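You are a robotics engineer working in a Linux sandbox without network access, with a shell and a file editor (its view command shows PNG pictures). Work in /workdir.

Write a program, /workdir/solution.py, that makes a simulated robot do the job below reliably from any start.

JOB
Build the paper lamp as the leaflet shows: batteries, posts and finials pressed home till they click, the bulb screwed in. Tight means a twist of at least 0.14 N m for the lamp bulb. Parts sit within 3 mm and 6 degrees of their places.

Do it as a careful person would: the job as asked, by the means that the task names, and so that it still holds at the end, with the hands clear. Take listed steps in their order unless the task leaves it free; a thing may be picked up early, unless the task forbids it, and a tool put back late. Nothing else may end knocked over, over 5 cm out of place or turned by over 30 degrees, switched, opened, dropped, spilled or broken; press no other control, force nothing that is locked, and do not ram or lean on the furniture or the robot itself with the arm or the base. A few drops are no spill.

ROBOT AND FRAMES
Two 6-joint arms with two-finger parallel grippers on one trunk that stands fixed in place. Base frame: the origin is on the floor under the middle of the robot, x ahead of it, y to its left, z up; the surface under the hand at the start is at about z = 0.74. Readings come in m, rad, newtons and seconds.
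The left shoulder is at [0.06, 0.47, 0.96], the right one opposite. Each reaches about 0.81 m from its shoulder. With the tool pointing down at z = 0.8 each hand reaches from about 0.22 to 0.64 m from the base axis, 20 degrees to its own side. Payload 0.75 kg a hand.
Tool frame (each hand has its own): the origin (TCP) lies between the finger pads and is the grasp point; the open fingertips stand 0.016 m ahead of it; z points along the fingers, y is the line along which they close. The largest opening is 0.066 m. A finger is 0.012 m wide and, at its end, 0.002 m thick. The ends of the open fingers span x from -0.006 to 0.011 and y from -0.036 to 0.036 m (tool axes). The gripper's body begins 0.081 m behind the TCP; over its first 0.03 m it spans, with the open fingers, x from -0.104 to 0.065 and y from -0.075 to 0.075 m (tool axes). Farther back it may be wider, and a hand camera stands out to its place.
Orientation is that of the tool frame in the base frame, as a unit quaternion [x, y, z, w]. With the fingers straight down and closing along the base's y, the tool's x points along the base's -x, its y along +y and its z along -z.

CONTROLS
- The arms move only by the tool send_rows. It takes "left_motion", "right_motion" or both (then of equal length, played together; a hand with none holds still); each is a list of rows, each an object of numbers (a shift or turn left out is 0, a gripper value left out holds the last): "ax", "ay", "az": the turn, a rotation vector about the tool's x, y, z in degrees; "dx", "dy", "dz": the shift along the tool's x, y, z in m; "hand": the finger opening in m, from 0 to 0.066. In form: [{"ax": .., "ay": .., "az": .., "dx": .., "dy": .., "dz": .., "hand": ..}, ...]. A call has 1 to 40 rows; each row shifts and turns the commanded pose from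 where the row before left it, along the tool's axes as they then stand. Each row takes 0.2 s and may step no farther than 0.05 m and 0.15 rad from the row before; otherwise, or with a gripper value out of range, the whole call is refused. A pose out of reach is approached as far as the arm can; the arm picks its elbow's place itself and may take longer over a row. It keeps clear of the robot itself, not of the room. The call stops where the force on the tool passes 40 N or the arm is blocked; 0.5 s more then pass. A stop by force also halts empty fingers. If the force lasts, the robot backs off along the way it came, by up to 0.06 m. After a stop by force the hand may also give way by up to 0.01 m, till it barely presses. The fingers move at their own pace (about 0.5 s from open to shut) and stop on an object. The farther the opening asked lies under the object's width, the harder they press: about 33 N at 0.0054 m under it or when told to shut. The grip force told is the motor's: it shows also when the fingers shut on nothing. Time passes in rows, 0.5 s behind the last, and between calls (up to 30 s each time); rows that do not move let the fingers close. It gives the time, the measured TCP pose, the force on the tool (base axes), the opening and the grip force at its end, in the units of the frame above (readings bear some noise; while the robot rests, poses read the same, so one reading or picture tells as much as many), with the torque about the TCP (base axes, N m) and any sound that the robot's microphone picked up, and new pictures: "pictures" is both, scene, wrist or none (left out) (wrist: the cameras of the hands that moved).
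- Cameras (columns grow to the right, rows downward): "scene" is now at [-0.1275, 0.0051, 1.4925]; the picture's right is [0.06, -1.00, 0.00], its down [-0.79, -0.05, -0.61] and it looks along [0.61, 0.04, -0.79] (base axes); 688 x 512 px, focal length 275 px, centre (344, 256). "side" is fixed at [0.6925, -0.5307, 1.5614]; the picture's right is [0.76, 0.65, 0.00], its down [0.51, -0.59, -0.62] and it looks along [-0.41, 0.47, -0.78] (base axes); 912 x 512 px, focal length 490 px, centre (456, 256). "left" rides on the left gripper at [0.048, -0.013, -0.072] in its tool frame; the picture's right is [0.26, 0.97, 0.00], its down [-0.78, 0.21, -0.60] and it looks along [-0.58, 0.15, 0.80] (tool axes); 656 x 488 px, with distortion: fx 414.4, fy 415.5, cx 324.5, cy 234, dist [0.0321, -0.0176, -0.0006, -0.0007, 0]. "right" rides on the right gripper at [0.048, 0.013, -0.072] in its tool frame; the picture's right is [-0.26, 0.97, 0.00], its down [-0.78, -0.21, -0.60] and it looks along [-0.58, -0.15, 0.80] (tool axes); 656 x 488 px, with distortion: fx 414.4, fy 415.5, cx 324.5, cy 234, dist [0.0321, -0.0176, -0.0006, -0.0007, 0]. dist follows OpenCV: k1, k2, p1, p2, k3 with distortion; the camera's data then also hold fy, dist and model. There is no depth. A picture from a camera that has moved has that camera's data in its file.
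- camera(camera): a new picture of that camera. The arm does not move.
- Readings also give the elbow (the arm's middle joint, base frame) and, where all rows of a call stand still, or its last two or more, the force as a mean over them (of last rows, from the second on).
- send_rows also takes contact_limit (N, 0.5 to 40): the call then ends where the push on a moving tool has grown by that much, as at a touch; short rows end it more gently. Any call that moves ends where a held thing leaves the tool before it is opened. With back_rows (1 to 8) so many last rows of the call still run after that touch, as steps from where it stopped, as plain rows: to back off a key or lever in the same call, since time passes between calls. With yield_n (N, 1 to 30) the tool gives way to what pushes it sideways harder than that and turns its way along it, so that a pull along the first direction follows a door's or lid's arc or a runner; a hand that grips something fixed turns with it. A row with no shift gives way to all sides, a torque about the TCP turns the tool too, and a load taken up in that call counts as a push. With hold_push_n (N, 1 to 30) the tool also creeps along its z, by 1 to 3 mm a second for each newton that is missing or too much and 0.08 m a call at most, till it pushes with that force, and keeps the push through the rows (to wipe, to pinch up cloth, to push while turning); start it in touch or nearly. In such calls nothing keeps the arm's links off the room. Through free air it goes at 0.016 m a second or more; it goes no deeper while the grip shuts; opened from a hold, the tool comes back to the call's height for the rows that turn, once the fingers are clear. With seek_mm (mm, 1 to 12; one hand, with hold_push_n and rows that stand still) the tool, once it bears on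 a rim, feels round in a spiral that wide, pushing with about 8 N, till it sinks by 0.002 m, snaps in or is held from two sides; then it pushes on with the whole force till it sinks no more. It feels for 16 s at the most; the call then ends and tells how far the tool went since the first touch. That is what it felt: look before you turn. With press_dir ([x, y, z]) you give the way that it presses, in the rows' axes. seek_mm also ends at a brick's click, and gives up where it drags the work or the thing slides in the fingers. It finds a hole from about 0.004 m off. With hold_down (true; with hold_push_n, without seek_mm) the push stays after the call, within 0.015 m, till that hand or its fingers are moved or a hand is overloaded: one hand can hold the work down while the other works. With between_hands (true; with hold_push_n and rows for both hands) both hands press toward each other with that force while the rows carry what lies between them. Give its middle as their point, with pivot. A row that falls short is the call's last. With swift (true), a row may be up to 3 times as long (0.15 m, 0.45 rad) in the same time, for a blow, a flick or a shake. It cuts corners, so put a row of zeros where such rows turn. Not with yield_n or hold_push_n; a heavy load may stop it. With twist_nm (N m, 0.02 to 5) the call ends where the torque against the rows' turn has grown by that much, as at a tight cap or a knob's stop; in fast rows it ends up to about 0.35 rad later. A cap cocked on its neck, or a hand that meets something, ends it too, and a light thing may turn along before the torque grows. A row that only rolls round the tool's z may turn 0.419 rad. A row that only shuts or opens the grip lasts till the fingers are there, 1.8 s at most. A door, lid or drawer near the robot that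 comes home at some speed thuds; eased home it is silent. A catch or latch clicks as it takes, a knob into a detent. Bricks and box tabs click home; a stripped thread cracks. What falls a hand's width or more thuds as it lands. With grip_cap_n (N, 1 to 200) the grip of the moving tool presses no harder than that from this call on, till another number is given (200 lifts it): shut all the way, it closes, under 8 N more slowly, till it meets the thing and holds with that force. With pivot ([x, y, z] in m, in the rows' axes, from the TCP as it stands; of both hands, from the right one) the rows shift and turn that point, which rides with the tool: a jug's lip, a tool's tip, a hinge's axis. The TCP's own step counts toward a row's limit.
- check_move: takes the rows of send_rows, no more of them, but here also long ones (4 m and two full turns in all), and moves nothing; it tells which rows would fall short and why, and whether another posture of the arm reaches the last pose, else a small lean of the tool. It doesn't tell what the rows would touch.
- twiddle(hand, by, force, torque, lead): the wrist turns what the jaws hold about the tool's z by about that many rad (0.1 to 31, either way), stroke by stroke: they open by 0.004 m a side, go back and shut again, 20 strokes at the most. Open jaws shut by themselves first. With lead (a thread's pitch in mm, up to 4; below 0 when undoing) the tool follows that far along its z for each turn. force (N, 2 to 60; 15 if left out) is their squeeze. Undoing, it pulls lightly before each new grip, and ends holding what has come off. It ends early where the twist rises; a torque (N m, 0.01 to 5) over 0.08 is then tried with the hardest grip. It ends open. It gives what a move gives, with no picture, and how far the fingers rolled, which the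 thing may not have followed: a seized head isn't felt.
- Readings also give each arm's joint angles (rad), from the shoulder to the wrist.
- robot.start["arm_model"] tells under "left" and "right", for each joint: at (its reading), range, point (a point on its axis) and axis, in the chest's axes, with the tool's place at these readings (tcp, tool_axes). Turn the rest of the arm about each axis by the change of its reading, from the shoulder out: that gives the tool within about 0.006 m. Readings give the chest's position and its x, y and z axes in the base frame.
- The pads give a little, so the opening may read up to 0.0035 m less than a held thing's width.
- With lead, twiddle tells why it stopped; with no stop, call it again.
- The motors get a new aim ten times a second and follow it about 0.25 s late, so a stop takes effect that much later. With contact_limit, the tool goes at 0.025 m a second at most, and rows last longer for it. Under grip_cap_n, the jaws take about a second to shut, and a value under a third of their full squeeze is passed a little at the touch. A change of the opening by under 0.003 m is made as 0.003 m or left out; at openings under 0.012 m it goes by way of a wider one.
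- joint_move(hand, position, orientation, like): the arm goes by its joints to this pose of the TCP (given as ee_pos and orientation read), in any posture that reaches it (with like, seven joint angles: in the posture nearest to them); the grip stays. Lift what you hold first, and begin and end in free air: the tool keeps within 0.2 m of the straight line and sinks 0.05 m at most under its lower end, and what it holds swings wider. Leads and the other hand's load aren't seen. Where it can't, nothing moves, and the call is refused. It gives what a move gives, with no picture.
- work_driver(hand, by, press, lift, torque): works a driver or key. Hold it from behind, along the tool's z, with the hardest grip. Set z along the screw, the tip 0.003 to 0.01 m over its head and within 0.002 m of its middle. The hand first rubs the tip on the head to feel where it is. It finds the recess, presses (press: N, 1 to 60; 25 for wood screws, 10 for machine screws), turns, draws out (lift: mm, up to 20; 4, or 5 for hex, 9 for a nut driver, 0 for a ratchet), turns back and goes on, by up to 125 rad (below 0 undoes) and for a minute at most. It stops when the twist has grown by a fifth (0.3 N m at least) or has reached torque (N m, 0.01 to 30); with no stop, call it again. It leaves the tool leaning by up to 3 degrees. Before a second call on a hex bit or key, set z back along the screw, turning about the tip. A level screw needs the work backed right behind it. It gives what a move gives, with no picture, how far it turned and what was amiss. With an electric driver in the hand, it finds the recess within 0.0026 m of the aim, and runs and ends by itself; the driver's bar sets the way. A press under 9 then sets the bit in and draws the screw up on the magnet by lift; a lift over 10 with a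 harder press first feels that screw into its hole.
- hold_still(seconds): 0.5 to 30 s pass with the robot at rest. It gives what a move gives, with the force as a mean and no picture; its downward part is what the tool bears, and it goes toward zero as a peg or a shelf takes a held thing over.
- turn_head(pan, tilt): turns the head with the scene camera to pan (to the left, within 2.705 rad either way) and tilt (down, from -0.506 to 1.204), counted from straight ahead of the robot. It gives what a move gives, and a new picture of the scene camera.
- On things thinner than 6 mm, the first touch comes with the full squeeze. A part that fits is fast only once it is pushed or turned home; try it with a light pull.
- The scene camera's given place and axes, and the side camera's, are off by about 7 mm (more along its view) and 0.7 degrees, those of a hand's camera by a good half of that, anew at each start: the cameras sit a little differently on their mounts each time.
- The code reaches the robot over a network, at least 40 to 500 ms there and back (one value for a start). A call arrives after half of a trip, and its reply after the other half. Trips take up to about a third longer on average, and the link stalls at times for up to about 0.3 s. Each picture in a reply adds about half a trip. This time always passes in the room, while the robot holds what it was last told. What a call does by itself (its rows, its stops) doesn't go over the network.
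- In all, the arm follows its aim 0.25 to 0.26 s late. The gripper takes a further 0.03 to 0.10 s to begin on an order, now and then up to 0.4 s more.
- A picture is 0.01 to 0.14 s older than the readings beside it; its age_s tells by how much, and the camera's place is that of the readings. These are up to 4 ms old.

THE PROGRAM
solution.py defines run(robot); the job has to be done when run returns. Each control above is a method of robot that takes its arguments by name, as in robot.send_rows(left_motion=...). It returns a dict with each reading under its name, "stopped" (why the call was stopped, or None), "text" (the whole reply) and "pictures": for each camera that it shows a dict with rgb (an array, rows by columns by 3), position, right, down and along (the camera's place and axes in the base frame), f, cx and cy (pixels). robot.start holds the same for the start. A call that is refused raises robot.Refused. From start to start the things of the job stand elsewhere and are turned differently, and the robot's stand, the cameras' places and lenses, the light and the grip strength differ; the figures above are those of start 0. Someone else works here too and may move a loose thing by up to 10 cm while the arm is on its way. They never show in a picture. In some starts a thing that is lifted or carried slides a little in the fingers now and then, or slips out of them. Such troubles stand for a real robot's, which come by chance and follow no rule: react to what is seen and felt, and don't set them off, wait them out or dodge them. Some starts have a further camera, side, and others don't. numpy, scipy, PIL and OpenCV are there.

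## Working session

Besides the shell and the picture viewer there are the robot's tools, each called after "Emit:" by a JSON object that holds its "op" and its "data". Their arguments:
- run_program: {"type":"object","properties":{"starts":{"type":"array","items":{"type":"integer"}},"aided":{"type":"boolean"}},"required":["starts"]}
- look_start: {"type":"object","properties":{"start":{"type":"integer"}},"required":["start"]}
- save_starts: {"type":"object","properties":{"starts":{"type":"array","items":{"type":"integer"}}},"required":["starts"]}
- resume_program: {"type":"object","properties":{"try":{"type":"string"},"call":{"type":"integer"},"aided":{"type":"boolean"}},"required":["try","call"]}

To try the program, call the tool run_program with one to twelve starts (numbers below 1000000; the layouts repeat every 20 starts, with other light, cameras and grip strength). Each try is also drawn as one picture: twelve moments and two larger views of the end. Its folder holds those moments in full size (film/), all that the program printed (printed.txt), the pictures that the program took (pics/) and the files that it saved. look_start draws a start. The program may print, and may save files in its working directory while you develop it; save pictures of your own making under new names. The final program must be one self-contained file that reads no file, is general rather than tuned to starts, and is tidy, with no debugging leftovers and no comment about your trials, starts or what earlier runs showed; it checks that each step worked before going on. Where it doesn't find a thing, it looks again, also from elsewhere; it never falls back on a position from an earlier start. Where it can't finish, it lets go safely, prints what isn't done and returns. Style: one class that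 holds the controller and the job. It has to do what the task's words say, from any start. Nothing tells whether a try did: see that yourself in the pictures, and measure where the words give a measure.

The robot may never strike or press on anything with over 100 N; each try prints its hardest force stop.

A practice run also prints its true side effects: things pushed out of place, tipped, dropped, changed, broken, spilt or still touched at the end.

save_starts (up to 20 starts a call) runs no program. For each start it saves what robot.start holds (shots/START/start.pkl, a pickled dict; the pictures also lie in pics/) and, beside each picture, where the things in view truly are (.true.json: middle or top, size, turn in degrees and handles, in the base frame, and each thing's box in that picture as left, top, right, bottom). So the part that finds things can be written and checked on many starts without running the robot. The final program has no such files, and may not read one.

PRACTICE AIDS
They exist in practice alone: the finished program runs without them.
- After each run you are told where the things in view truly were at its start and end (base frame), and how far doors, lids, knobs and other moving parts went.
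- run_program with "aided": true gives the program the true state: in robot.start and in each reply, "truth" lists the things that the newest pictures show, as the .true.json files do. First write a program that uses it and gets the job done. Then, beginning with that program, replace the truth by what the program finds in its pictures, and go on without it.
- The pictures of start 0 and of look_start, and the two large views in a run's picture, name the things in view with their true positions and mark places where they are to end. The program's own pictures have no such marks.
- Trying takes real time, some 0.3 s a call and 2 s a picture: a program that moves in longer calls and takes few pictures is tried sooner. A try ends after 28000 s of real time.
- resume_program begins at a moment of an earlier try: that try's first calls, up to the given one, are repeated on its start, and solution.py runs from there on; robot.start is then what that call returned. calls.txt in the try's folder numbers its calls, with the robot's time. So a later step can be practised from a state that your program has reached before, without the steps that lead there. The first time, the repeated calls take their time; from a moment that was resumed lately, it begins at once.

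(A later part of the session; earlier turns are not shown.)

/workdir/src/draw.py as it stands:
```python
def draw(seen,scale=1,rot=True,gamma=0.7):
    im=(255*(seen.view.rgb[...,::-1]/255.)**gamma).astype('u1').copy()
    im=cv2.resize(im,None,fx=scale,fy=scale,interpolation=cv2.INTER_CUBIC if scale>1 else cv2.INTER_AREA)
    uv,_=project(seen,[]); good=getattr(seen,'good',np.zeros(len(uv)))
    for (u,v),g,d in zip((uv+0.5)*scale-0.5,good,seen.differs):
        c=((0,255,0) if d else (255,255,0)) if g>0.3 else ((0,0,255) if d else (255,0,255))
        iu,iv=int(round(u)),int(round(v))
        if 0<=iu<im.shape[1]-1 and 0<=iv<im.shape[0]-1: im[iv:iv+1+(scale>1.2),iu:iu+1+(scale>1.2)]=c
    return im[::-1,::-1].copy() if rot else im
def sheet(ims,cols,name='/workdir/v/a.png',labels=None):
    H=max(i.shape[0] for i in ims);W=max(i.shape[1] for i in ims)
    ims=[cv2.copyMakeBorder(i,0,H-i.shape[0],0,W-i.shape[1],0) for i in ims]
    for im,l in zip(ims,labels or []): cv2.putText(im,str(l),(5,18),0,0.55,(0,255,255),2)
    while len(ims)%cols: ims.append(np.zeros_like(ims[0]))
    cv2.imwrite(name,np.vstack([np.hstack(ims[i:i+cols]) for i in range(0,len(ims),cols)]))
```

View /workdir/v/a.png

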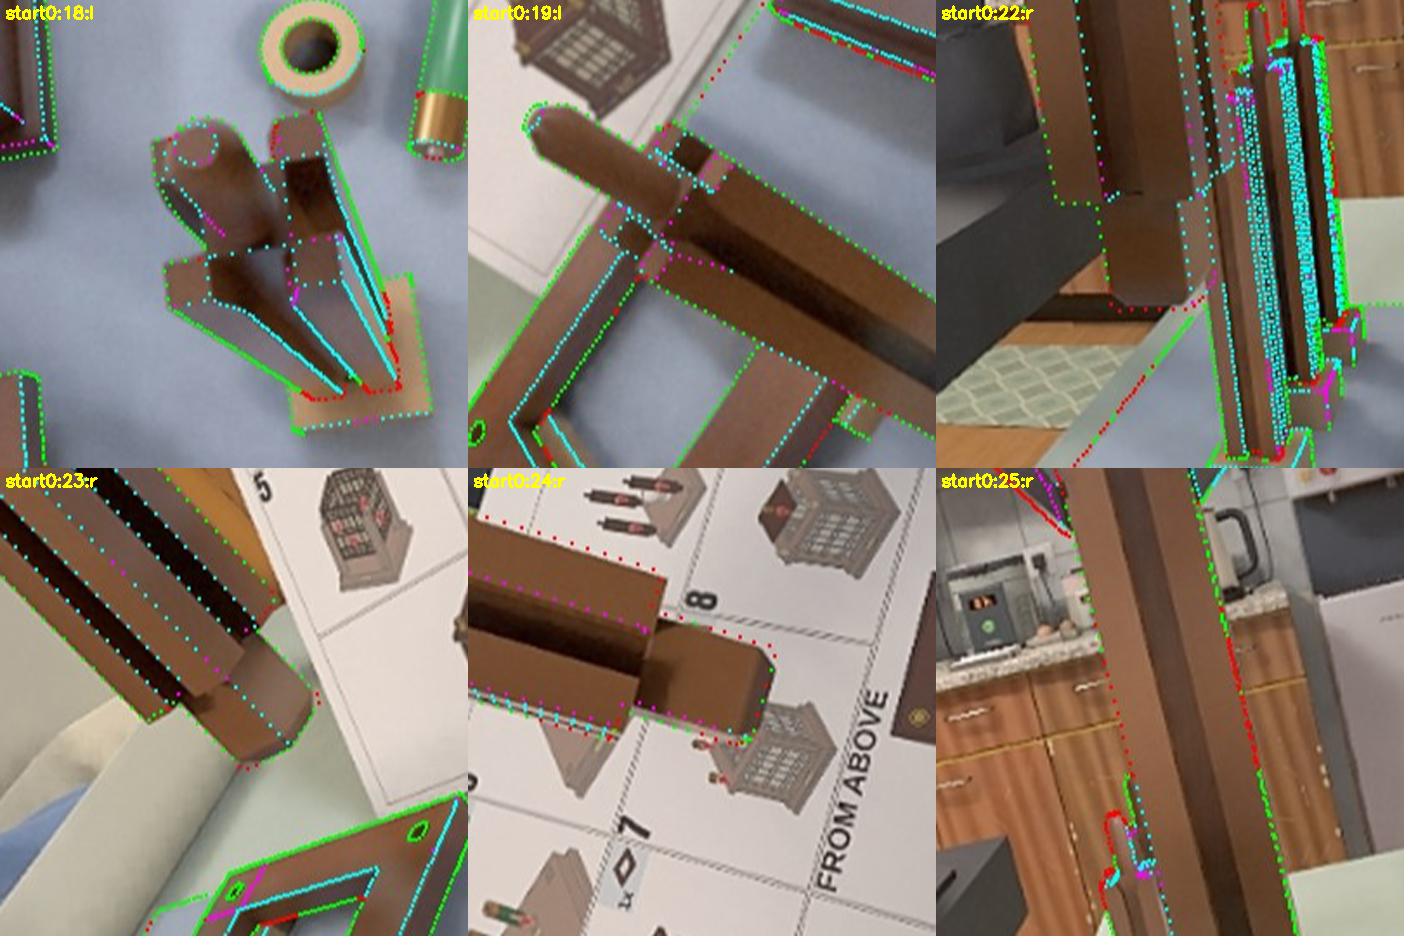

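```bash
cd /workdir && ls && ls src tools runs && wc -l src/*.py && cat build.sh && cat src/kin.py
```

```text
ba.pkl
build.sh
lag.pkl
pics
runs
shots
solution.py
src
start0
tools
v
runs:
002_start1
003_start0
004_start0
004_start1
004_start2
004_start3
005_start0
005_start5
006_start0
006_start17
006_start5
007_start0
007_start1
007_start2
007_start5
007_start8
008_start0
008_start1
009_start0
009_start1
009_start2
009_start5
009_start8

src:
core.py
dev.py
draw.py
exp1.py
exp2.py
exp3.py
exp4.py
exp5.py
exp6.py
explib.py
kin.py
kin0.py
model.py
model0.py
shapes0.py
vision.py
vision0.py

tools:
ba.py
base.py
colours.py
common.py
crop.py
dry.py
fingerfit.py
lagfit.py
lagfit2.py
loctest.py
logtile.py
ocrop.py
replay.py
servo.py
sf1.py
shapefit.py
sheet0.py
show.sh
tile.py
zoom.py
   507 src/core.py
    59 src/dev.py
    15 src/draw.py
    18 src/exp1.py
    36 src/exp2.py
    26 src/exp3.py
   128 src/exp4.py
    19 src/exp5.py
    82 src/exp6.py
    60 src/explib.py
   159 src/kin.py
    50 src/kin0.py
   192 src/model.py
    38 src/model0.py
    24 src/shapes0.py
   343 src/vision.py
   325 src/vision0.py
  2081 total
#!/bin/bash
# build.sh exp -> solution.py with dev harness
cd /workdir/src; cat kin.py vision.py model.py core.py $( [ -f job.py ] && echo job.py ) draw.py dev.py $(for f in "$@"; do echo $f.py; done) > ../solution.py; python3 -c "import ast;ast.parse(open('../solution.py').read())"
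"""Builds the paper lamp with two arms.

A solid model of the kit and the grippers is fitted to the edges in the hand cameras' pictures. One Kalman
filter draws from these fits both the places of the parts and the errors of the arms' own readings.
"""
from types import SimpleNamespace as Record

import cv2
import numpy as np
from scipy.spatial.transform import Rotation

# ---------------------------------------------------------------- poses

UP = np.array([0.0, 0.0, 1.0])


def rx(angle):
    c, s = np.cos(angle), np.sin(angle)
    return np.array([[1, 0, 0], [0, c, -s], [0, s, c]])


def ry(angle):
    c, s = np.cos(angle), np.sin(angle)
    return np.array([[c, 0, s], [0, 1, 0], [-s, 0, c]])


def rz(angle):
    c, s = np.cos(angle), np.sin(angle)
    return np.array([[c, -s, 0], [s, c, 0], [0, 0, 1]])


def skew(v):
    return np.array([[0, -v[2], v[1]], [v[2], 0, -v[0]], [-v[1], v[0], 0]])


def expm(vector):
    return cv2.Rodrigues(np.array(vector, float))[0]


def logm(R):
    return Rotation.from_matrix(R).as_rotvec()


def pose(R=np.eye(3), at=(0, 0, 0)):
    T = np.eye(4)
    T[:3, :3], T[:3, 3] = R, at
    return T


def shift(x, y, z):
    return pose(at=(x, y, z))


def inverse(T):
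    return pose(T[:3, :3].T, -T[:3, :3].T @ T[:3, 3])


def apply(T, points):
    return np.asarray(points) @ T[:3, :3].T + T[:3, 3]


def nudge(step):
    return pose(expm(step[3:]), step[:3])


def offset(A, B):
    """The shift and turn that lead from pose A to pose B, in the axes of A."""
    D = inverse(A) @ B
    return np.r_[D[:3, 3], logm(D[:3, :3])]


def adjoint(D):
    """Turns a small step of the frame D into the same motion of the frame that D is given in."""
    A = np.zeros((6, 6))
    A[:3, :3] = A[3:, 3:] = D[:3, :3]
    A[:3, 3:] = skew(D[:3, 3]) @ D[:3, :3]
    return A


def variances(*sigmas):
    return np.diag(np.hstack(sigmas) ** 2)


# ---------------------------------------------------------------- the arms

SIDE = {'left': -1.0, 'right': 1.0}
UPPER_ARM, ELBOW_OFFSET, FOREARM, HAND = np.hypot(0.3, 0.06), np.arctan2(0.06, 0.3), 0.3, 0.1997
LOWEST = np.array([-3.0, -1.7, 0.4, -2.95, 0.2, -2.99])
HIGHEST = np.array([3.0, 1.19, 3.0, 2.95, 2.14, 2.99])
DEAD_BAND = np.array([0.002, 0.017, 0.005, 0.004, 0.005, 0.004])
FOREARM_MASS = HAND_MASS = 0.9
OPEN = 0.066


def chain(side, q):
    """The tool's pose, and a point and the axis of each joint, seen from the shoulder."""
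    waist = rz(side * q[0])
    upper = waist @ ry(q[1])
    fore = upper @ ry(q[2])
    roll = fore @ rz(side * q[3])
    tool = roll @ ry(q[4]) @ rz(side * q[5])
    elbow = upper @ [0.06, 0, 0.3]
    wrist = elbow + FOREARM * fore[:, 2]
    points = np.array([np.zeros(3), np.zeros(3), elbow, wrist, wrist, wrist])
    axes = np.array([side * UP, waist[:, 1], waist[:, 1], side * fore[:, 2], roll[:, 1], side * tool[:, 2]])
    return pose(tool, wrist + HAND * tool[:, 2]), points, axes


def forward(side, q):
    return chain(side, q)[0]


def jacobian(side, q):
    T, points, axes = chain(side, q)
    return np.vstack([np.cross(axes, T[:3, 3] - points).T, axes.T])


def backward(side, T):
    """The joint angles for a pose of the tool, elbow up; a stretched arm if the pose is too far."""
    wrist = T[:3, 3] - HAND * T[:3, 2]
    azimuth, radius = np.arctan2(wrist[1], wrist[0]), np.hypot(wrist[0], wrist[1])
    bend = np.arccos(np.clip((wrist @ wrist - UPPER_ARM ** 2 - FOREARM ** 2) / (2 * UPPER_ARM * FOREARM), -1, 1))
    slope = np.arctan2(radius, wrist[2]) - np.arctan2(FOREARM * np.sin(bend), UPPER_ARM + FOREARM * np.cos(bend))
    M = (rz(azimuth) @ ry(slope + bend)).T @ T[:3, :3]
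    return np.array([side * azimuth, slope - ELBOW_OFFSET, bend + ELBOW_OFFSET, side * np.arctan2(M[1, 2], M[0, 2]),
                     np.arccos(np.clip(M[2, 2], -1, 1)), side * np.arctan2(M[2, 1], -M[2, 0])])


def weight_torques(side, q):
    """What the forearm and the hand weigh on the elbow and the first two joints of the wrist."""
    T, points, axes = chain(side, q)
    lever = axes[:, [1, 0]] * [9.81, -9.81]
    fore = (lever[2] * (points[3] - points[2])[:2]).sum() / 2 * FOREARM_MASS
    hand = (lever[2:5] * (points[3] + 0.08 * T[:3, 2] - points[2:5])[:, :2]).sum(1) * HAND_MASS
    return hand + [fore, 0, 0]


def slack(q):
    """How far the joints are from the ends of their useful range."""
    return min((q - LOWEST).min(), (HIGHEST - q).min())


def tool_axes(heading, lean, flipped=False):
    """Fingers that close level and lean from straight down toward the heading; unflipped, the camera is below."""
    return rz(heading) @ ry(np.pi - lean) @ rz(np.pi * flipped)


def rows_between(side, a, b):
    """Rows for the robot that carry its aim from one set of joint angles to another."""
    for count in range(1, 100):
        poses = [forward(side, q) for q in np.linspace(a, b, count + 1)]
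        steps = np.array([offset(A, B) for A, B in zip(poses, poses[1:])])
        if np.linalg.norm(steps[:, :3], axis=1).max() < 0.0495 and np.linalg.norm(steps[:, 3:], axis=1).max() < 0.148:
            break
    return [as_row(step) for step in steps]


def as_row(step):
    return dict(zip(('dx', 'dy', 'dz', 'ax', 'ay', 'az'), map(float, np.r_[step[:3], np.degrees(step[3:])])))
```

```bash
cd /workdir && cat src/vision.py src/model.py
```

```text
# ---------------------------------------------------------------- solid models and their edges in pictures

# Each material's colour beside the mat's (log red/blue, log green excess, log brightness), and how far it strays.
MATERIALS = {
    'any': ((0.43, 0.01, -0.2), (0.4, 0.1, 0.6)),
    'mat': ((0.0, 0.0, 0.0), (0.06, 0.02, 0.3)),
    'table': ((0.25, 0.06, 0.23), (0.08, 0.05, 0.28)),
    'wood': ((0.74, -0.07, -0.66), (0.26, 0.03, 0.35)),
    'pine': ((0.77, 0.05, -0.55), (0.17, 0.03, 0.38)),
    'hole': ((0.95, -0.08, -1.75), (0.35, 0.07, 0.6)),
    'white': ((0.34, 0.02, 0.3), (0.08, 0.018, 0.3)),
    'paper': ((0.52, 0.04, -0.15), (0.12, 0.03, 0.45)),
    'brass': ((1.15, 0.28, -0.55), (0.45, 0.12, 0.45)),
    'label': ((0.93, 0.2, -0.08), (0.17, 0.06, 0.22)),
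    'green': ((-0.03, 0.52, -0.5), (0.13, 0.15, 0.3)),
    'copper': ((1.0, 0.1, -0.5), (0.38, 0.08, 0.45)),
    'steel': ((0.3, 0.01, -0.45), (0.12, 0.03, 0.5)),
    'finger': ((0.29, 0.0, -1.2), (0.12, 0.03, 0.38)),
}
MATERIAL = {name: i for i, name in enumerate(MATERIALS)}
COLOUR, SPREAD = (np.array(part) for part in zip(*MATERIALS.values()))


def loft(rings, material, traced=True, spacing=0.00213):
    """A convex solid through a stack of like polygons, with sample points along its edges."""
    rings = np.asarray(rings, float)
    k, n = rings.shape[:2]
    ahead = np.roll(rings, -1, 1)
    normals = np.cross(ahead[1:] - rings[:-1], rings[1:] - ahead[:-1]).reshape(-1, 3)
    anchors = ((rings[:-1] + rings[1:] + ahead[:-1] + ahead[1:]) / 4).reshape(-1, 3)
    caps = [np.cross(rings[j] - rings[j].mean(0), ahead[j] - rings[j].mean(0)).sum(0) for j in (0, -1)]
    normals, anchors = np.vstack([normals, caps]), np.vstack([anchors, rings[[0, -1]].mean(1)])
    normals *= np.sign(((anchors - rings.mean((0, 1))) * normals).sum(1))[:, None]
    normals /= np.linalg.norm(normals, axis=1)[:, None]
    planes = np.c_[normals, -(normals * anchors).sum(1)]
    sides = np.arange((k - 1) * n).reshape(k - 1, n)
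    stack = np.vstack([np.full(n, sides.size), sides, np.full(n, sides.size + 1)])
    first = np.r_[np.roll(sides, 1, 1).ravel(), stack[:-1].ravel()]
    second = np.r_[sides.ravel(), stack[1:].ravel()]
    start = np.vstack([rings[:-1].reshape(-1, 3), rings.reshape(-1, 3)])
    span = np.vstack([rings[1:].reshape(-1, 3), ahead.reshape(-1, 3)]) - start
    length = np.linalg.norm(span, axis=1)
    count = np.ceil(length / spacing).astype(int) * traced
    edge = np.repeat(np.arange(len(count)), count)
    part = (np.arange(len(edge)) - (np.cumsum(count) - count)[edge] + 0.5) / count[edge]
    return Record(planes=planes, corners=rings.reshape(-1, 3), material=MATERIAL[material],
                  points=start[edge] + part[:, None] * span[edge], steps=span[edge] / count[edge, None],
                  faces=np.stack([planes[first[edge]], planes[second[edge]]], 1))


def rectangle(x0, x1, y0, y1, z):
    return [(x0, y0, z), (x1, y0, z), (x1, y1, z), (x0, y1, z)]


def block(x, y, sx, sy, z0, z1, material, **options):
    return loft([rectangle(x - sx / 2, x + sx / 2, y - sy / 2, y + sy / 2, z) for z in (z0, z1)], material, **options)


def lathe(x, y, profile, material, sides=24, **options):
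    """A convex solid of revolution from (radius, height) pairs."""
    turn = np.arange(sides) * 2 * np.pi / sides
    grow = 2 / (1 + np.cos(np.pi / sides))
    return loft([np.c_[x + grow * r * np.cos(turn), y + grow * r * np.sin(turn), np.full(sides, z)]
                 for r, z in profile], material, **options)


def shape(solids):
    faces = np.concatenate([s.faces for s in solids])
    return Record(solids=solids, points=np.concatenate([s.points for s in solids]), faces=faces,
                  steps=np.concatenate([s.steps for s in solids]),
                  crease=(faces[:, 0, :3] * faces[:, 1, :3]).sum(1) < 0.8)


def node(T=None, parent=None, model=None):
    """A frame that rides on another, and the rigid thing that it carries."""
    return Record(T=np.eye(4) if T is None else T, parent=parent, model=model, slot=None)


def placed(frame):
    return frame.T if frame.parent is None else placed(frame.parent) @ frame.T


def among(thing, things):
    return any(thing is other for other in things)


def rides_on(frame, carrier):
    return frame is not None and (frame is carrier or rides_on(frame.parent, carrier))


def make_view(picture, camera):
    """A picture freed of distortion, with the frame of its camera."""
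    rgb = picture['rgb'].astype(np.float32)
    K = np.array([[picture['f'], 0, picture['cx']], [0, picture.get('fy', picture['f']), picture['cy']], [0, 0, 1]])
    K[:2, 2] -= 0.5
    if 'dist' in picture:
        maps = cv2.initUndistortRectifyMap(K, np.asarray(picture['dist'], float), None, K, rgb.shape[1::-1], cv2.CV_32FC1)
        rgb = cv2.remap(rgb, *maps, cv2.INTER_CUBIC, borderMode=cv2.BORDER_REPLICATE).clip(0, 255)
    r, g, b = np.log(cv2.GaussianBlur(rgb, (0, 0), 0.9) + 6).transpose(2, 0, 1)
    return Record(rgb=rgb, tone=np.dstack([r - b, g - (r + b) / 2, (r + g + b) / 3]), camera=camera,
                  f=K.diagonal()[:2].copy(), centre=K[:2, 2], size=np.array(rgb.shape[1::-1]))


def pixels(view, points):
    """Pixel places of points that are given in the camera's frame."""
    return points[..., :2] / np.maximum(points[..., 2:], 1e-4) * view.f + view.centre


def cast(view, bodies, uv):
    """Depth, material, face normal and body number of what the model shows at these pixels."""
    rays = np.c_[(uv - view.centre) / view.f, np.ones(len(uv))]
    depth, material = np.full(len(uv), 9.0), np.zeros(len(uv), int)
    normal, owner = np.zeros((len(uv), 3)), np.full(len(uv), -1)
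    to_camera = inverse(placed(view.camera))
    u, v = uv[:, 0].copy(), uv[:, 1].copy()
    for number, body in enumerate(bodies):
        T = to_camera @ placed(body)
        for solid in body.model.solids:
            corners = apply(T, solid.corners)
            if corners[:, 2].max() < 0.005:
                continue
            if corners[:, 2].min() < 0.005:
                near = np.arange(len(uv))
            else:
                outline = pixels(view, corners)
                low, high = outline.min(0), outline.max(0)
                if (high < 0).any() or (low > view.size).any():
                    continue
                near = np.flatnonzero((u >= low[0]) & (u <= high[0]) & (v >= low[1]) & (v <= high[1]))
            if not len(near):
                continue
            n = solid.planes[:, :3] @ T[:3, :3].T
            slope = rays[near] @ n.T
            reach = (n @ T[:3, 3] - solid.planes[:, 3]) / np.where(np.abs(slope) < 1e-12, 1e-12, slope)
            entries = np.where(slope < 0, reach, -9.0)
            face = entries.argmax(1)
            entry = entries[np.arange(len(near)), face]
            hit = (entry < np.where(slope < 0, 9.0, reach).min(1)) & (entry > 0) & (entry < depth[near])
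            near = near[hit]
            depth[near], material[near], normal[near], owner[near] = entry[hit], solid.material, n[face[hit]], number
    return depth, material, normal, owner


def edges(view, bodies, traced):
    """The edges of the traced bodies that the view should show, with the material on either side."""
    to_camera = inverse(placed(view.camera))
    found = [[np.zeros((0, *size), kind) for size, kind in (((), int), ((), int), ((3,), float), ((3,), float), ((2,), float), ((2,), float))]]
    for number, body in enumerate(bodies):
        if not among(body, traced):
            continue
        T, model = to_camera @ placed(body), body.model
        front = model.faces @ np.r_[inverse(T)[:3, 3], 1] > 0
        index = np.flatnonzero((front[:, 0] != front[:, 1]) | (front[:, 0] & model.crease))
        points = apply(T, model.points[index])
        uv = pixels(view, points)
        along = pixels(view, points + model.steps[index] @ T[:3, :3].T) - uv
        keep = (points[:, 2] > 0.02) & (uv > 5).all(1) & (uv < view.size - 6).all(1) & (np.hypot(*along.T) > 0.25)
        found.append([a[keep] for a in (np.full(len(index), number), index, model.points[index], points, uv, along)])
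    body, index, local, points, uv, along = (np.concatenate(part) for part in zip(*found))
    length = np.hypot(*along.T)
    normal = np.c_[-along[:, 1], along[:, 0]] / length[:, None]
    shifts = (0, 1.5, -1.5, 3.5, -3.5)
    depth, material, face, owner = (a.reshape(len(shifts), len(uv), *a.shape[1:]) for a in
                                    cast(view, bodies, np.vstack([uv + s * normal for s in shifts])))
    z = points[:, 2]
    bend = (face[1] * face[2]).sum(1) < 0.75
    differs = material[1] != material[2]
    hidden = (owner[1:] != body) & (depth[1:] < z - 0.012)
    keep = (depth[0] > z - 0.0008) & ~hidden.any(0) & (differs | bend | (np.abs(depth[1] - depth[2]) > 0.008))
    keep &= (owner[1] == body) | (owner[2] == body)
    wide = (material[3] == material[1]) & (material[4] == material[2])
    weight = np.minimum(length / 4, 1.0) * np.where(differs, 1.0, 0.4) * np.where(wide, 1.0, 0.5)
    gap = COLOUR[material[1]] - COLOUR[material[2]]
    probe = gap / (SPREAD[material[1]] ** 2 + SPREAD[material[2]] ** 2)
    probe /= np.maximum((probe * gap).sum(1), 1e-9)[:, None]
    return Record(view=view, bodies=bodies, body=body[keep], index=index[keep], local=local[keep], normal=normal[keep],
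                  weight=weight[keep], probe=probe[keep], differs=differs[keep], sides=material[1:3, keep].T)


def project(seen, free):
    """Where the edge points fall in the picture, and how they move with each free frame."""
    view = seen.view
    world = np.zeros((len(seen.body), 3))
    for number in np.unique(seen.body):
        world[seen.body == number] = apply(placed(seen.bodies[number]), seen.local[seen.body == number])
    C = placed(view.camera)
    points = apply(inverse(C), world)
    z = np.maximum(points[:, 2], 1e-3)
    lens = (C[:3, :2].T[None] - (points[:, :2] / z[:, None])[:, :, None] * C[:3, 2]) * (view.f / z[:, None])[:, :, None]
    J = np.zeros((len(z), 2, 6 * len(free)))
    for k, frame in enumerate(free):
        sign = np.array([rides_on(b, frame) for b in seen.bodies], float)[seen.body] - rides_on(view.camera, frame)
        F = placed(frame)
        J[:, :, 6 * k:6 * k + 3] = lens @ F[:3, :3]
        J[:, :, 6 * k + 3:6 * k + 6] = np.cross((world - F[:3, 3])[:, None], lens) @ F[:3, :3]
        J[:, :, 6 * k:6 * k + 6] *= sign[:, None, None]
    return pixels(view, points), J


def sample(image, uv):
    """The image at any array of pixel places."""
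    flat = uv.reshape(-1, 2).astype(np.float32)
    rows = np.pad(flat, ((0, -len(flat) % 1024), (0, 0))).reshape(-1, 1024, 2)
    if not len(flat):
        return np.zeros(uv.shape[:-1] + image.shape[2:], np.float32)
    values = cv2.remap(image, rows, None, cv2.INTER_LINEAR, borderMode=cv2.BORDER_REPLICATE)
    return values.reshape(-1, *image.shape[2:])[:len(flat)].reshape(uv.shape[:-1] + image.shape[2:])


def contrast(tone, uv, normal, probe, reach):
    """How much of the expected change of colour is there across edges at these places, from 0 to 1."""
    change = sample(tone, uv + reach * normal) - sample(tone, uv - reach * normal)
    return np.clip((change * probe).sum(-1), -0.3, 0.8) / 0.8


def match(seen, uv, reach):
    """For each edge point the offsets along its normal of the three best edges nearby, and their merit."""
    t = np.arange(-reach - 2.5, reach + 2.6, 0.5)
    line = uv[:, None] + t[None, :, None] * seen.normal[:, None]
    side = np.c_[seen.normal[:, 1], -seen.normal[:, 0]][:, None] * 1.2
    rgb = sum(sample(seen.view.rgb, line + k * side) for k in (-1, 0, 1)) / 3
    tone = sample(seen.view.tone, line)
    slope = np.linalg.norm(rgb[:, 3:] + rgb[:, 2:-1] - rgb[:, 1:-2] - rgb[:, :-3], axis=2)
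    slope = (slope[:, 1:] + slope[:, :-1])[:, 2:-2] / 4
    level = rgb[:, 4:-4].mean(2)
    agree = ((tone[:, 8:] - tone[:, :-8]) * seen.probe[:, None]).sum(2)
    merit = np.clip((slope - 2.5) / (0.1 * level + 5), 0, 1)
    merit *= np.where(seen.differs[:, None], np.clip((agree - 0.08) / 0.35, 0, 1), 0.8)
    before, here, after = slope[:, :-2], slope[:, 1:-1], slope[:, 2:]
    merit = merit[:, 1:-1] * ((here > before) & (here >= after))
    merit *= np.sqrt(np.minimum(here / (0.6 * (here * (merit > 0)).max(1, keepdims=True) + 1e-6), 1))
    place = t[5:-5] + 0.25 * (before - after) / np.minimum(before - 2 * here + after, -1e-6)
    best = np.argsort(-merit, 1)[:, :3]
    return np.take_along_axis(np.where(merit > 0, place, 0), best, 1), np.take_along_axis(merit, best, 1)


def search(sights, free, covariance, rng):
    """Moves the free frames to the best match of colour edges within their uncertainty."""
    parts = []
    for seen in sights:
        pick = np.flatnonzero(seen.differs)
        uv, J = project(seen, free)
        pick = pick[np.abs(J[pick]).sum((1, 2)) > 0]
        if len(pick):
            pick = rng.choice(pick, min(len(pick), 350), replace=False, p=seen.weight[pick] / seen.weight[pick].sum())
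            parts.append((seen, pick, uv[pick], J[pick]))
    if not parts:
        return
    root = np.linalg.cholesky(covariance)
    moves = np.concatenate([J @ root for *_, J in parts])
    strength, axes = np.linalg.eigh(np.einsum('nia,nib->ab', moves, moves) / len(moves))
    size = np.sqrt(np.maximum(strength, 1e-9))
    best, width = np.zeros((1, len(size))), np.ones(len(size)) * 1.3
    for blur in (9.0, 5.0, 3.0, 2.0, 1.5):
        if blur > 2 and size.max() < 0.8 * blur:
            continue
        trials = np.vstack([best, best[rng.integers(len(best), size=500)] + rng.normal(size=(500, len(size))) * width])
        score = -0.003 * (trials ** 2).sum(1)
        for seen, pick, uv, J in parts:
            tone = cv2.GaussianBlur(seen.view.tone, (0, 0), blur / 2)
            places = uv + (trials @ (J @ root @ axes).reshape(-1, len(size)).T).reshape(len(trials), -1, 2)
            score += contrast(tone, places, seen.normal[pick], seen.probe[pick], blur).sum(1) / len(moves)
        best, width = trials[np.argsort(-score)[:6]], np.minimum(0.6 * blur / size, 0.5)
    step = root @ axes @ best[0]
    for k, frame in enumerate(free):
        frame.T = frame.T @ nudge(step[6 * k:6 * k + 6])


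def fit(scenes, free, start, covariance, reaches=(6, 4, 2.5)):
    """Fits the free frames to the pictures. Each scene is (view, bodies in it, bodies whose edges count)."""
    prior = np.linalg.inv(covariance)
    for turn, reach in enumerate(reaches):
        if turn != 1:
            sights = [edges(*scene) for scene in scenes]
        rows, places, merits, weights = [], [], [], []
        for seen in sights:
            uv, J = project(seen, free)
            place, merit = match(seen, uv, reach)
            rows.append(np.einsum('ni,nia->na', seen.normal, J))
            places.append(place), merits.append(merit), weights.append(seen.weight)
        A, place, merit, weight = (np.concatenate(part) for part in (rows, places, merits, weights))
        drift = np.concatenate([offset(T, frame.T) for T, frame in zip(start, free)])
        step, every = np.zeros(len(drift)), np.arange(len(A))
        for scale in np.geomspace(reach * 0.6, max(reach * 0.25, 0.7), 8):
            error = place - (A @ step)[:, None]
            trust = merit / (1 + (error / scale) ** 2) ** 2
            choice = trust.argmax(1)
            w = weight * trust[every, choice] * 0.25
            information = (A.T * w) @ A + prior
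            step = np.linalg.solve(information, (A.T * w) @ place[every, choice] - prior @ drift)
        for k, frame in enumerate(free):
            frame.T = frame.T @ nudge(step[6 * k:6 * k + 6])
    miss = place[every, choice] - A @ step
    good = merit[every, choice] * (np.abs(miss) < 1.3)
    for seen, part in zip(sights, np.split(np.c_[miss, good], np.cumsum([len(s.body) for s in sights])[:-1])):
        seen.miss, seen.good = part.T
    return Record(sights=sights, covariance=np.linalg.inv(information))


def support(result, bodies=None):
    """The share of these bodies' colour edges that the pictures bear out, and the amount of such edges."""
    total = found = 0.0
    for seen in result.sights:
        chosen = np.array([bodies is None or among(body, bodies) for body in seen.bodies])[seen.body]
        weight = seen.weight * chosen * seen.differs
        total, found = total + weight.sum(), found + weight @ seen.good
    return found / max(total, 1e-9), total


def unlikeness(view, uv):
    """How badly the colour at these pixels suits each material."""
    strays = (sample(view.tone, uv)[..., None, :] - view.balance - COLOUR) / SPREAD
    return (strays ** 2).sum(-1) / 2 + np.log(SPREAD).sum(1)


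def surround(view, bodies, spot, radius):
    """The pixels round a spot, with what the model shows there so far."""
    middle = apply(inverse(placed(view.camera)), spot)
    steps = np.linspace(-1, 1, 56) * radius / middle[2] * view.f[0] * np.linalg.norm(middle) / middle[2]
    uv = pixels(view, middle) + np.stack(np.meshgrid(steps, steps), -1).reshape(-1, 2)
    depth, material, _, _ = cast(view, bodies, uv)
    depth[(uv < 0).any(1) | (uv > view.size - 1).any(1)] = 0
    cost = unlikeness(view, uv)
    cost = np.minimum(cost - cost.min(1, keepdims=True), 4) / 4
    return Record(view=view, uv=uv, depth=depth, cost=cost, plain=cost[np.arange(len(uv)), material])


def explains(patch, body):
    """How many pixels of a patch a further body explains, less those against it; how many show it; how many could."""
    depth, material, _, owner = cast(patch.view, [body], patch.uv)
    shown = np.flatnonzero(depth < patch.depth)
    return (patch.plain[shown] - patch.cost[shown, material[shown]]).sum(), len(shown), (owner == 0).sum()


def climb(merit, x, steps):
    """The best place near x by a search along the axes with shrinking steps, and its merit."""
    best = merit(x)
    for scale in (1, 1, 1, 0.5, 0.5, 0.25):
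        for step in np.diag(steps * scale)[steps > 0]:
            best, x = max([(best, x)] + [(merit(y), y) for y in (x + step, x - step)], key=lambda pair: pair[0])
    return x, best


# The kit's frame has its origin under the middle of the base, on top of the mat; x points away from the robot.
def box(x, y, z, sx, sy, sz, rounding=0.0):
    """A rounded box for keeping clear of: its middle, its inner half sizes and its rounding."""
    return [x, y, z, sx / 2 - rounding, sy / 2 - rounding, sz / 2 - rounding, rounding]


def model(name, solids, boxes, rests=(), **traits):
    return Record(**vars(shape(solids)), name=name, boxes=np.array(boxes), rests=rests, **traits)


CORNERS = np.array([(1, 1), (1, -1), (-1, 1), (-1, -1)])
FLUSH = 0.0001
POST_STANDS = [(-0.155, 0.15 + 0.065 * k) for k in range(4)]
PANEL_STANDS = [(-0.16, -0.15 - 0.06 * k) for k in range(4)]
RINGS = [(-0.155, 0.07, 0.013, 0.0075, 0.012), (-0.155, 0.015, 0.013, 0.0075, 0.012), (-0.155, -0.06, 0.015, 0.0072, 0.014)]
RAILS = [(0.0, 0.178), (0.0, 0.262)]
TABLE_TOP, BASE_TOP, SOCKET_TOP, PITCH = -0.004, 0.03, 0.045, 0.06
WELLS = [(0.038, 0.018), (0.038, -0.018)]
LYING, ALL_WAYS = ry(np.pi / 2), np.arange(24) * np.pi / 12
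LEAFLET = pose(ry(0.45), (0.125, 0, 0))

GROUND = model('ground', [
    block(0.2, 0, 0.93, 1.1, -0.03, TABLE_TOP, 'table', traced=False),
    block(-0.07, 0, 0.34, 0.82, -0.014, 0, 'mat', spacing=0.004137),
], [box(0.2, 0, -0.1 + TABLE_TOP, 1.1, 1.6, 0.2), box(-0.07, 0, -0.05, 0.34, 0.82, 0.1), box(0, 0.6, 0.04, 0.5, 0.3, 0.1)])

HOLDERS = model('holders', [
    *(block(x, y, 0.032, 0.032, -0.002, 0.018, 'pine') for x, y in POST_STANDS),
    *(block(x, y, 0.12, 0.016, -0.002, 0.02, 'pine') for x, y in PANEL_STANDS),
    *(block(x, y, 0.16, 0.01, -0.002, 0.012, 'pine') for x, y in RAILS),
    *(lathe(x, y, [(outer, -0.002), (outer, top)], 'pine') for x, y, outer, _, top in RINGS),
    *(lathe(x, y, [(inner, 0), (inner, top + FLUSH)], 'hole') for x, y, _, inner, top in RINGS),
], [*(box(x, y, 0.009, 0.032, 0.032, 0.018) for x, y in POST_STANDS),
    *(box(x, y, 0.01, 0.12, 0.016, 0.02) for x, y in PANEL_STANDS),
    *(box(x, y, 0.006, 0.16, 0.01, 0.012) for x, y in RAILS),
    *(box(x, y, 0, 2 * outer, 2 * outer, 2 * top, 0.007) for x, y, outer, _, top in RINGS)])

BASE = model('base', [
    block(0, 0, 0.152, 0.152, 0, BASE_TOP, 'wood'),
    block(0, 0, 0.162, 0.162, 0, 0.009, 'wood'),
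    *(block(x, y, 0.0126, 0.0126, 0.02, BASE_TOP + FLUSH, 'hole') for x, y in CORNERS * PITCH),
    *(lathe(x, y, [(0.0074, 0.02), (0.0074, BASE_TOP + FLUSH)], 'hole') for x, y in WELLS),
    lathe(0, 0, [(0.013, 0.02), (0.013, SOCKET_TOP)], 'white'),
    lathe(0, 0, [(0.0071, 0.02), (0.0071, SOCKET_TOP + FLUSH)], 'steel'),
    block(0.0223, 0, 0.0095, 0.05, 0.02, BASE_TOP + FLUSH, 'label'),
], [box(0, 0, 0.015, 0.152, 0.152, 0.03), box(0, 0, 0.0045, 0.162, 0.162, 0.009), box(0, 0, 0.03, 0.026, 0.026, 0.03, 0.004)],
    play=[0.001, 0.001, 0.0001, 0.0005, 0.0005, 0.005])


def rail(a, b):
    """One of the four rails that form a post's grooves, which flare at the top."""
    return loft([rectangle(a * inner, a * 0.01, b * inner, b * 0.01, z)
                 for inner, z in ((0.0028, 0.017), (0.0028, 0.14), (0.005, 0.151))], 'wood')


POST = model('post', [
    block(0, 0, 0.012, 0.012, 0, 0.018, 'wood'),
    *(rail(a, b) for a, b in CORNERS),
    block(0, 0, 0.01, 0.01, 0.017, 0.151, 'wood'),
    lathe(0, 0, [(0.0039, 0.15), (0.0039, 0.1715), (0.002, 0.175)], 'wood', sides=16),
], [box(0, 0, 0.009, 0.012, 0.012, 0.018), box(0, 0, 0.084, 0.02, 0.02, 0.134), box(0, 0, 0.16, 0.008, 0.008, 0.03, 0.004)],
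    play=[0.0003, 0.0003, 0.0003, 0.01, 0.01, 0.01])

PANEL = model('panel', [
    *(block(a * 0.0495, 0, 0.009, 0.005, 0, 0.134, 'wood') for a in (-1, 1)),
    *(block(0, 0, 0.104, 0.005, z, z + 0.0065, 'wood') for z in (0, 0.1275)),
    block(0, 0, 0.1, 0.002, 0.004, 0.13, 'paper', traced=False),
], [box(0, 0, 0.067, 0.108, 0.005, 0.134)], play=[0.001, 0.0005, 0.0003, 0.02, 0.001, 0.004])

BARS = [(0.0607, 0, 0.0306, 0.152), (-0.0607, 0, 0.0306, 0.152), (0, 0.0607, 0.152, 0.0306), (0, -0.0607, 0.152, 0.0306)]
FRAME = model('frame', [
    *(block(*bar, 0, 0.012, 'wood') for bar in BARS),
    *(lathe(x, y, [(0.0047, 0.006), (0.0047, 0.012 + FLUSH)], 'hole', sides=16) for x, y in CORNERS * PITCH),
], [box(x, y, 0.006, sx, sy, 0.012) for x, y, sx, sy in BARS], play=[0.002, 0.002, 0.0002, 0.001, 0.001, 0.01])


BATTERY = model('battery', [
    lathe(0, 0, [(0.0068, 0), (0.0068, 0.0357)], 'green'),
    lathe(0, 0, [(0.0068, 0.0357), (0.0068, 0.0488)], 'copper'),
], [box(0, 0, 0.025, 0.014, 0.014, 0.05, 0.005)],
    colour='green', heart=(0, 0, 0.0185), area=0.0005, radius=0.032,
    rests=[(LYING, 0.007, ALL_WAYS), (np.eye(3), 0.0185, [0])])

BULB = model('bulb', [
    lathe(0, 0, [(0.0062, 0.001), (0.0062, 0.0136)], 'steel'),
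    lathe(0, 0, [(0.0075, 0.0136), (0.0188, 0.0397), (0.0202, 0.046), (0.0196, 0.0578), (0.0139, 0.0658), (0.004, 0.07)], 'white'),
], [box(0, 0, 0.05, 0.04, 0.04, 0.04, 0.02), box(0, 0, 0.032, 0.03, 0.03, 0.03, 0.015), box(0, 0, 0.012, 0.014, 0.014, 0.024, 0.005)],
    colour='white', heart=(0, 0, 0.045), area=0.0015, radius=0.045,
    rests=[(ry(1.274), 0.0185, ALL_WAYS), (LYING, 0.02, ALL_WAYS), (np.eye(3), 0.046, [0])])

FINIAL = model('finial', [
    lathe(0, 0, [(0.0088, 0), (0.0088, 0.018), (0.006, 0.0212)], 'brass'),
], [box(0, 0, 0.0105, 0.018, 0.018, 0.021, 0.006)],
    colour='brass', heart=(0, 0, 0.01), area=0.00035, radius=0.014,
    rests=[(np.eye(3), 0.01, [0]), (LYING, 0.009, ALL_WAYS)])

ROOF = model('roof', [
    block(0, 0, 0.088, 0.088, 0, 0.008, 'wood', traced=False),
    loft([rectangle(-half, half, -half, half, z) for half, z in ((0.049, 0.0078), (0.049, 0.0102), (0.016, 0.023))], 'wood'),
    lathe(0, 0, [(0.0079, 0.022), (0.0079, 0.041)], 'brass'),
    lathe(0, 0, [(0.0079, 0.04), (0.0099, 0.0418), (0.0099, 0.0424), (0.008, 0.044)], 'brass'),
], [box(0, 0, 0.006, 0.098, 0.098, 0.012), box(0, 0, 0.009, 0.075, 0.075, 0.018), box(0, 0, 0.012, 0.048, 0.048, 0.024),
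    box(0, 0, 0.034, 0.018, 0.018, 0.02, 0.006)],
    colour='wood', heart=(0, 0, 0.012), area=0.008, radius=0.07,
    rests=[(np.eye(3), 0.012, ALL_WAYS / 4)])


STOCK = [(ROOF, 1), (BULB, 1), (BATTERY, 2), (FINIAL, 4)]
LAYOUT = [(BASE, pose()), (FRAME, shift(0, 0.22, 0.012)), *((POST, shift(x, y, 0.001)) for x, y in POST_STANDS),
          *((PANEL, pose(rx(-0.04), (x, y - 0.0005, 0))) for x, y in PANEL_STANDS)]


def finger(side):
    """A finger in the tool's frame, when the hand is shut."""
    def section(x0, x1, y0, y1, z):
        return rectangle(x0, x1, side * y0, side * y1, z)
    tip, middle = (-0.0015, 0.0086, 0.0, 0.002, 0.0159), (-0.016, 0.0167, 0.004, 0.0198, -0.025)
    root = [(-0.017, 0.0177, 0.0035, 0.0208, -0.0249), (-0.029, 0.034, 0.003, 0.021, -0.06), (-0.029, 0.034, 0.003, 0.021, -0.08)]
    return model('finger', [loft([section(*tip), section(*middle)], 'finger', spacing=0.00113),
                            loft([section(*ring) for ring in root], 'finger', traced=False)],
                 [box(0.0025, side * 0.003, 0.01, 0.014, 0.006, 0.012), box(0.002, side * 0.007, -0.003, 0.023, 0.011, 0.014),
                  box(0.0005, side * 0.011, -0.018, 0.032, 0.016, 0.016), box(0.001, side * 0.013, -0.054, 0.056, 0.02, 0.056, 0.004)])


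FINGERS = [finger(-1), finger(1)]
GRIPPER_BOXES = [box(0.002, 0, -0.097, 0.064, 0.15, 0.034), box(-0.083, 0, -0.115, 0.046, 0.046, 0.046, 0.008),
                 box(-0.045, 0, -0.125, 0.05, 0.036, 0.03), box(0, 0, -0.165, 0.07, 0.07, 0.14, 0.025),
                 box(0.048, 0, -0.081, 0.036, 0.052, 0.03, 0.008)]
GRIPPER = model('gripper', [block(x, y, 2 * (a + r), 2 * (b + r), z - c - r, z + c + r, 'finger', traced=False)
                            for x, y, z, a, b, c, r in GRIPPER_BOXES], GRIPPER_BOXES)


# ---------------------------------------------------------------- keeping clear

def shell(boxes, spacing, margin=0.0):
    """Spheres (x, y, z, radius) that cover the skin of rounded boxes."""
    spheres = []
    for *middle, a, b, c, rounding in boxes:
        halves = np.array([a, b, c])
        counts = np.where(halves < 0.25 * spacing, 1, np.ceil(2 * halves / spacing) + 1).astype(int)
        grid = np.stack(np.meshgrid(*(np.linspace(-1, 1, n) * (n > 1) for n in counts)), -1).reshape(-1, 3)
        grid = grid[((np.abs(grid) == 1) | (counts == 1)).any(1)]
        spheres.append(np.c_[middle + grid * halves, np.full(len(grid), rounding + (halves * (counts == 1)).max() + margin)])
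    return np.vstack(spheres)


def finger_skin():
    """Points on the finger that lies toward the tool's y, when the hand is shut."""
    sections = np.array([(-0.075, -0.024, 0.028, 0.003, 0.022), (-0.05, -0.028, 0.032, 0.003, 0.022),
                         (-0.025, -0.016, 0.0175, 0.004, 0.02), (0.016, -0.002, 0.009, 0.0, 0.0025)])
    points = []
    for z in (0.016, 0.011, 0.006, 0.0, -0.007, -0.015, -0.025, -0.037, -0.05, -0.065):
        x0, x1, y0, y1 = (np.interp(z, sections[:, 0], column) for column in sections[:, 1:].T)
        points += [(x, y, z, 0.0) for x in np.linspace(x0, x1, 3 if z > -0.02 else 5) for y in (y0, y1)]
    return np.array(points)


FINGER_SKIN, GRIPPER_SKIN = finger_skin(), shell(GRIPPER_BOXES, 0.019, margin=0.004)


def fingers_skin(width):
    one = FINGER_SKIN + [0, width / 2, 0, 0]
    return np.vstack([one, one * [1, -1, 1, 1]])


def moved(T, spheres):
    return np.c_[apply(T, spheres[:, :3]), spheres[:, 3]]


def obstacles(placements):
    """Gathers pairs of a pose and its boxes for quick measuring."""
    axes = np.concatenate([np.tile(T[:3, :3], (len(boxes), 1, 1)) for T, boxes in placements])
    middle = np.vstack([apply(T, np.asarray(boxes)[:, :3]) for T, boxes in placements])
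    sizes = np.vstack([np.asarray(boxes)[:, 3:] for _, boxes in placements])
    extent = np.einsum('mij,mj->mi', np.abs(axes), sizes[:, :3]) + sizes[:, 3:]
    return Record(axes=axes, origin=np.einsum('mi,mij->mj', middle, axes), half=sizes[:, :3], rounding=sizes[:, 3],
                  low=middle - extent, high=middle + extent)


def gap(spheres, things, enough=0.05):
    """The least distance between the spheres and the obstacles, up to what is enough."""
    centres, radii = spheres[:, :3], spheres[:, 3:]
    near = ((things.low < (centres + radii).max(0) + enough) & (things.high > (centres - radii).min(0) - enough)).all(1)
    if not near.any():
        return enough
    out = np.abs(centres @ things.axes[near] - things.origin[near, None]) - things.half[near, None]
    x, y, z = out.transpose(2, 0, 1)
    outside = np.sqrt(np.maximum(x, 0) ** 2 + np.maximum(y, 0) ** 2 + np.maximum(z, 0) ** 2)
    distance = outside + np.minimum(np.maximum(np.maximum(x, y), z), 0) - things.rounding[near, None] - radii.T
    return min(distance.min(), enough)
```

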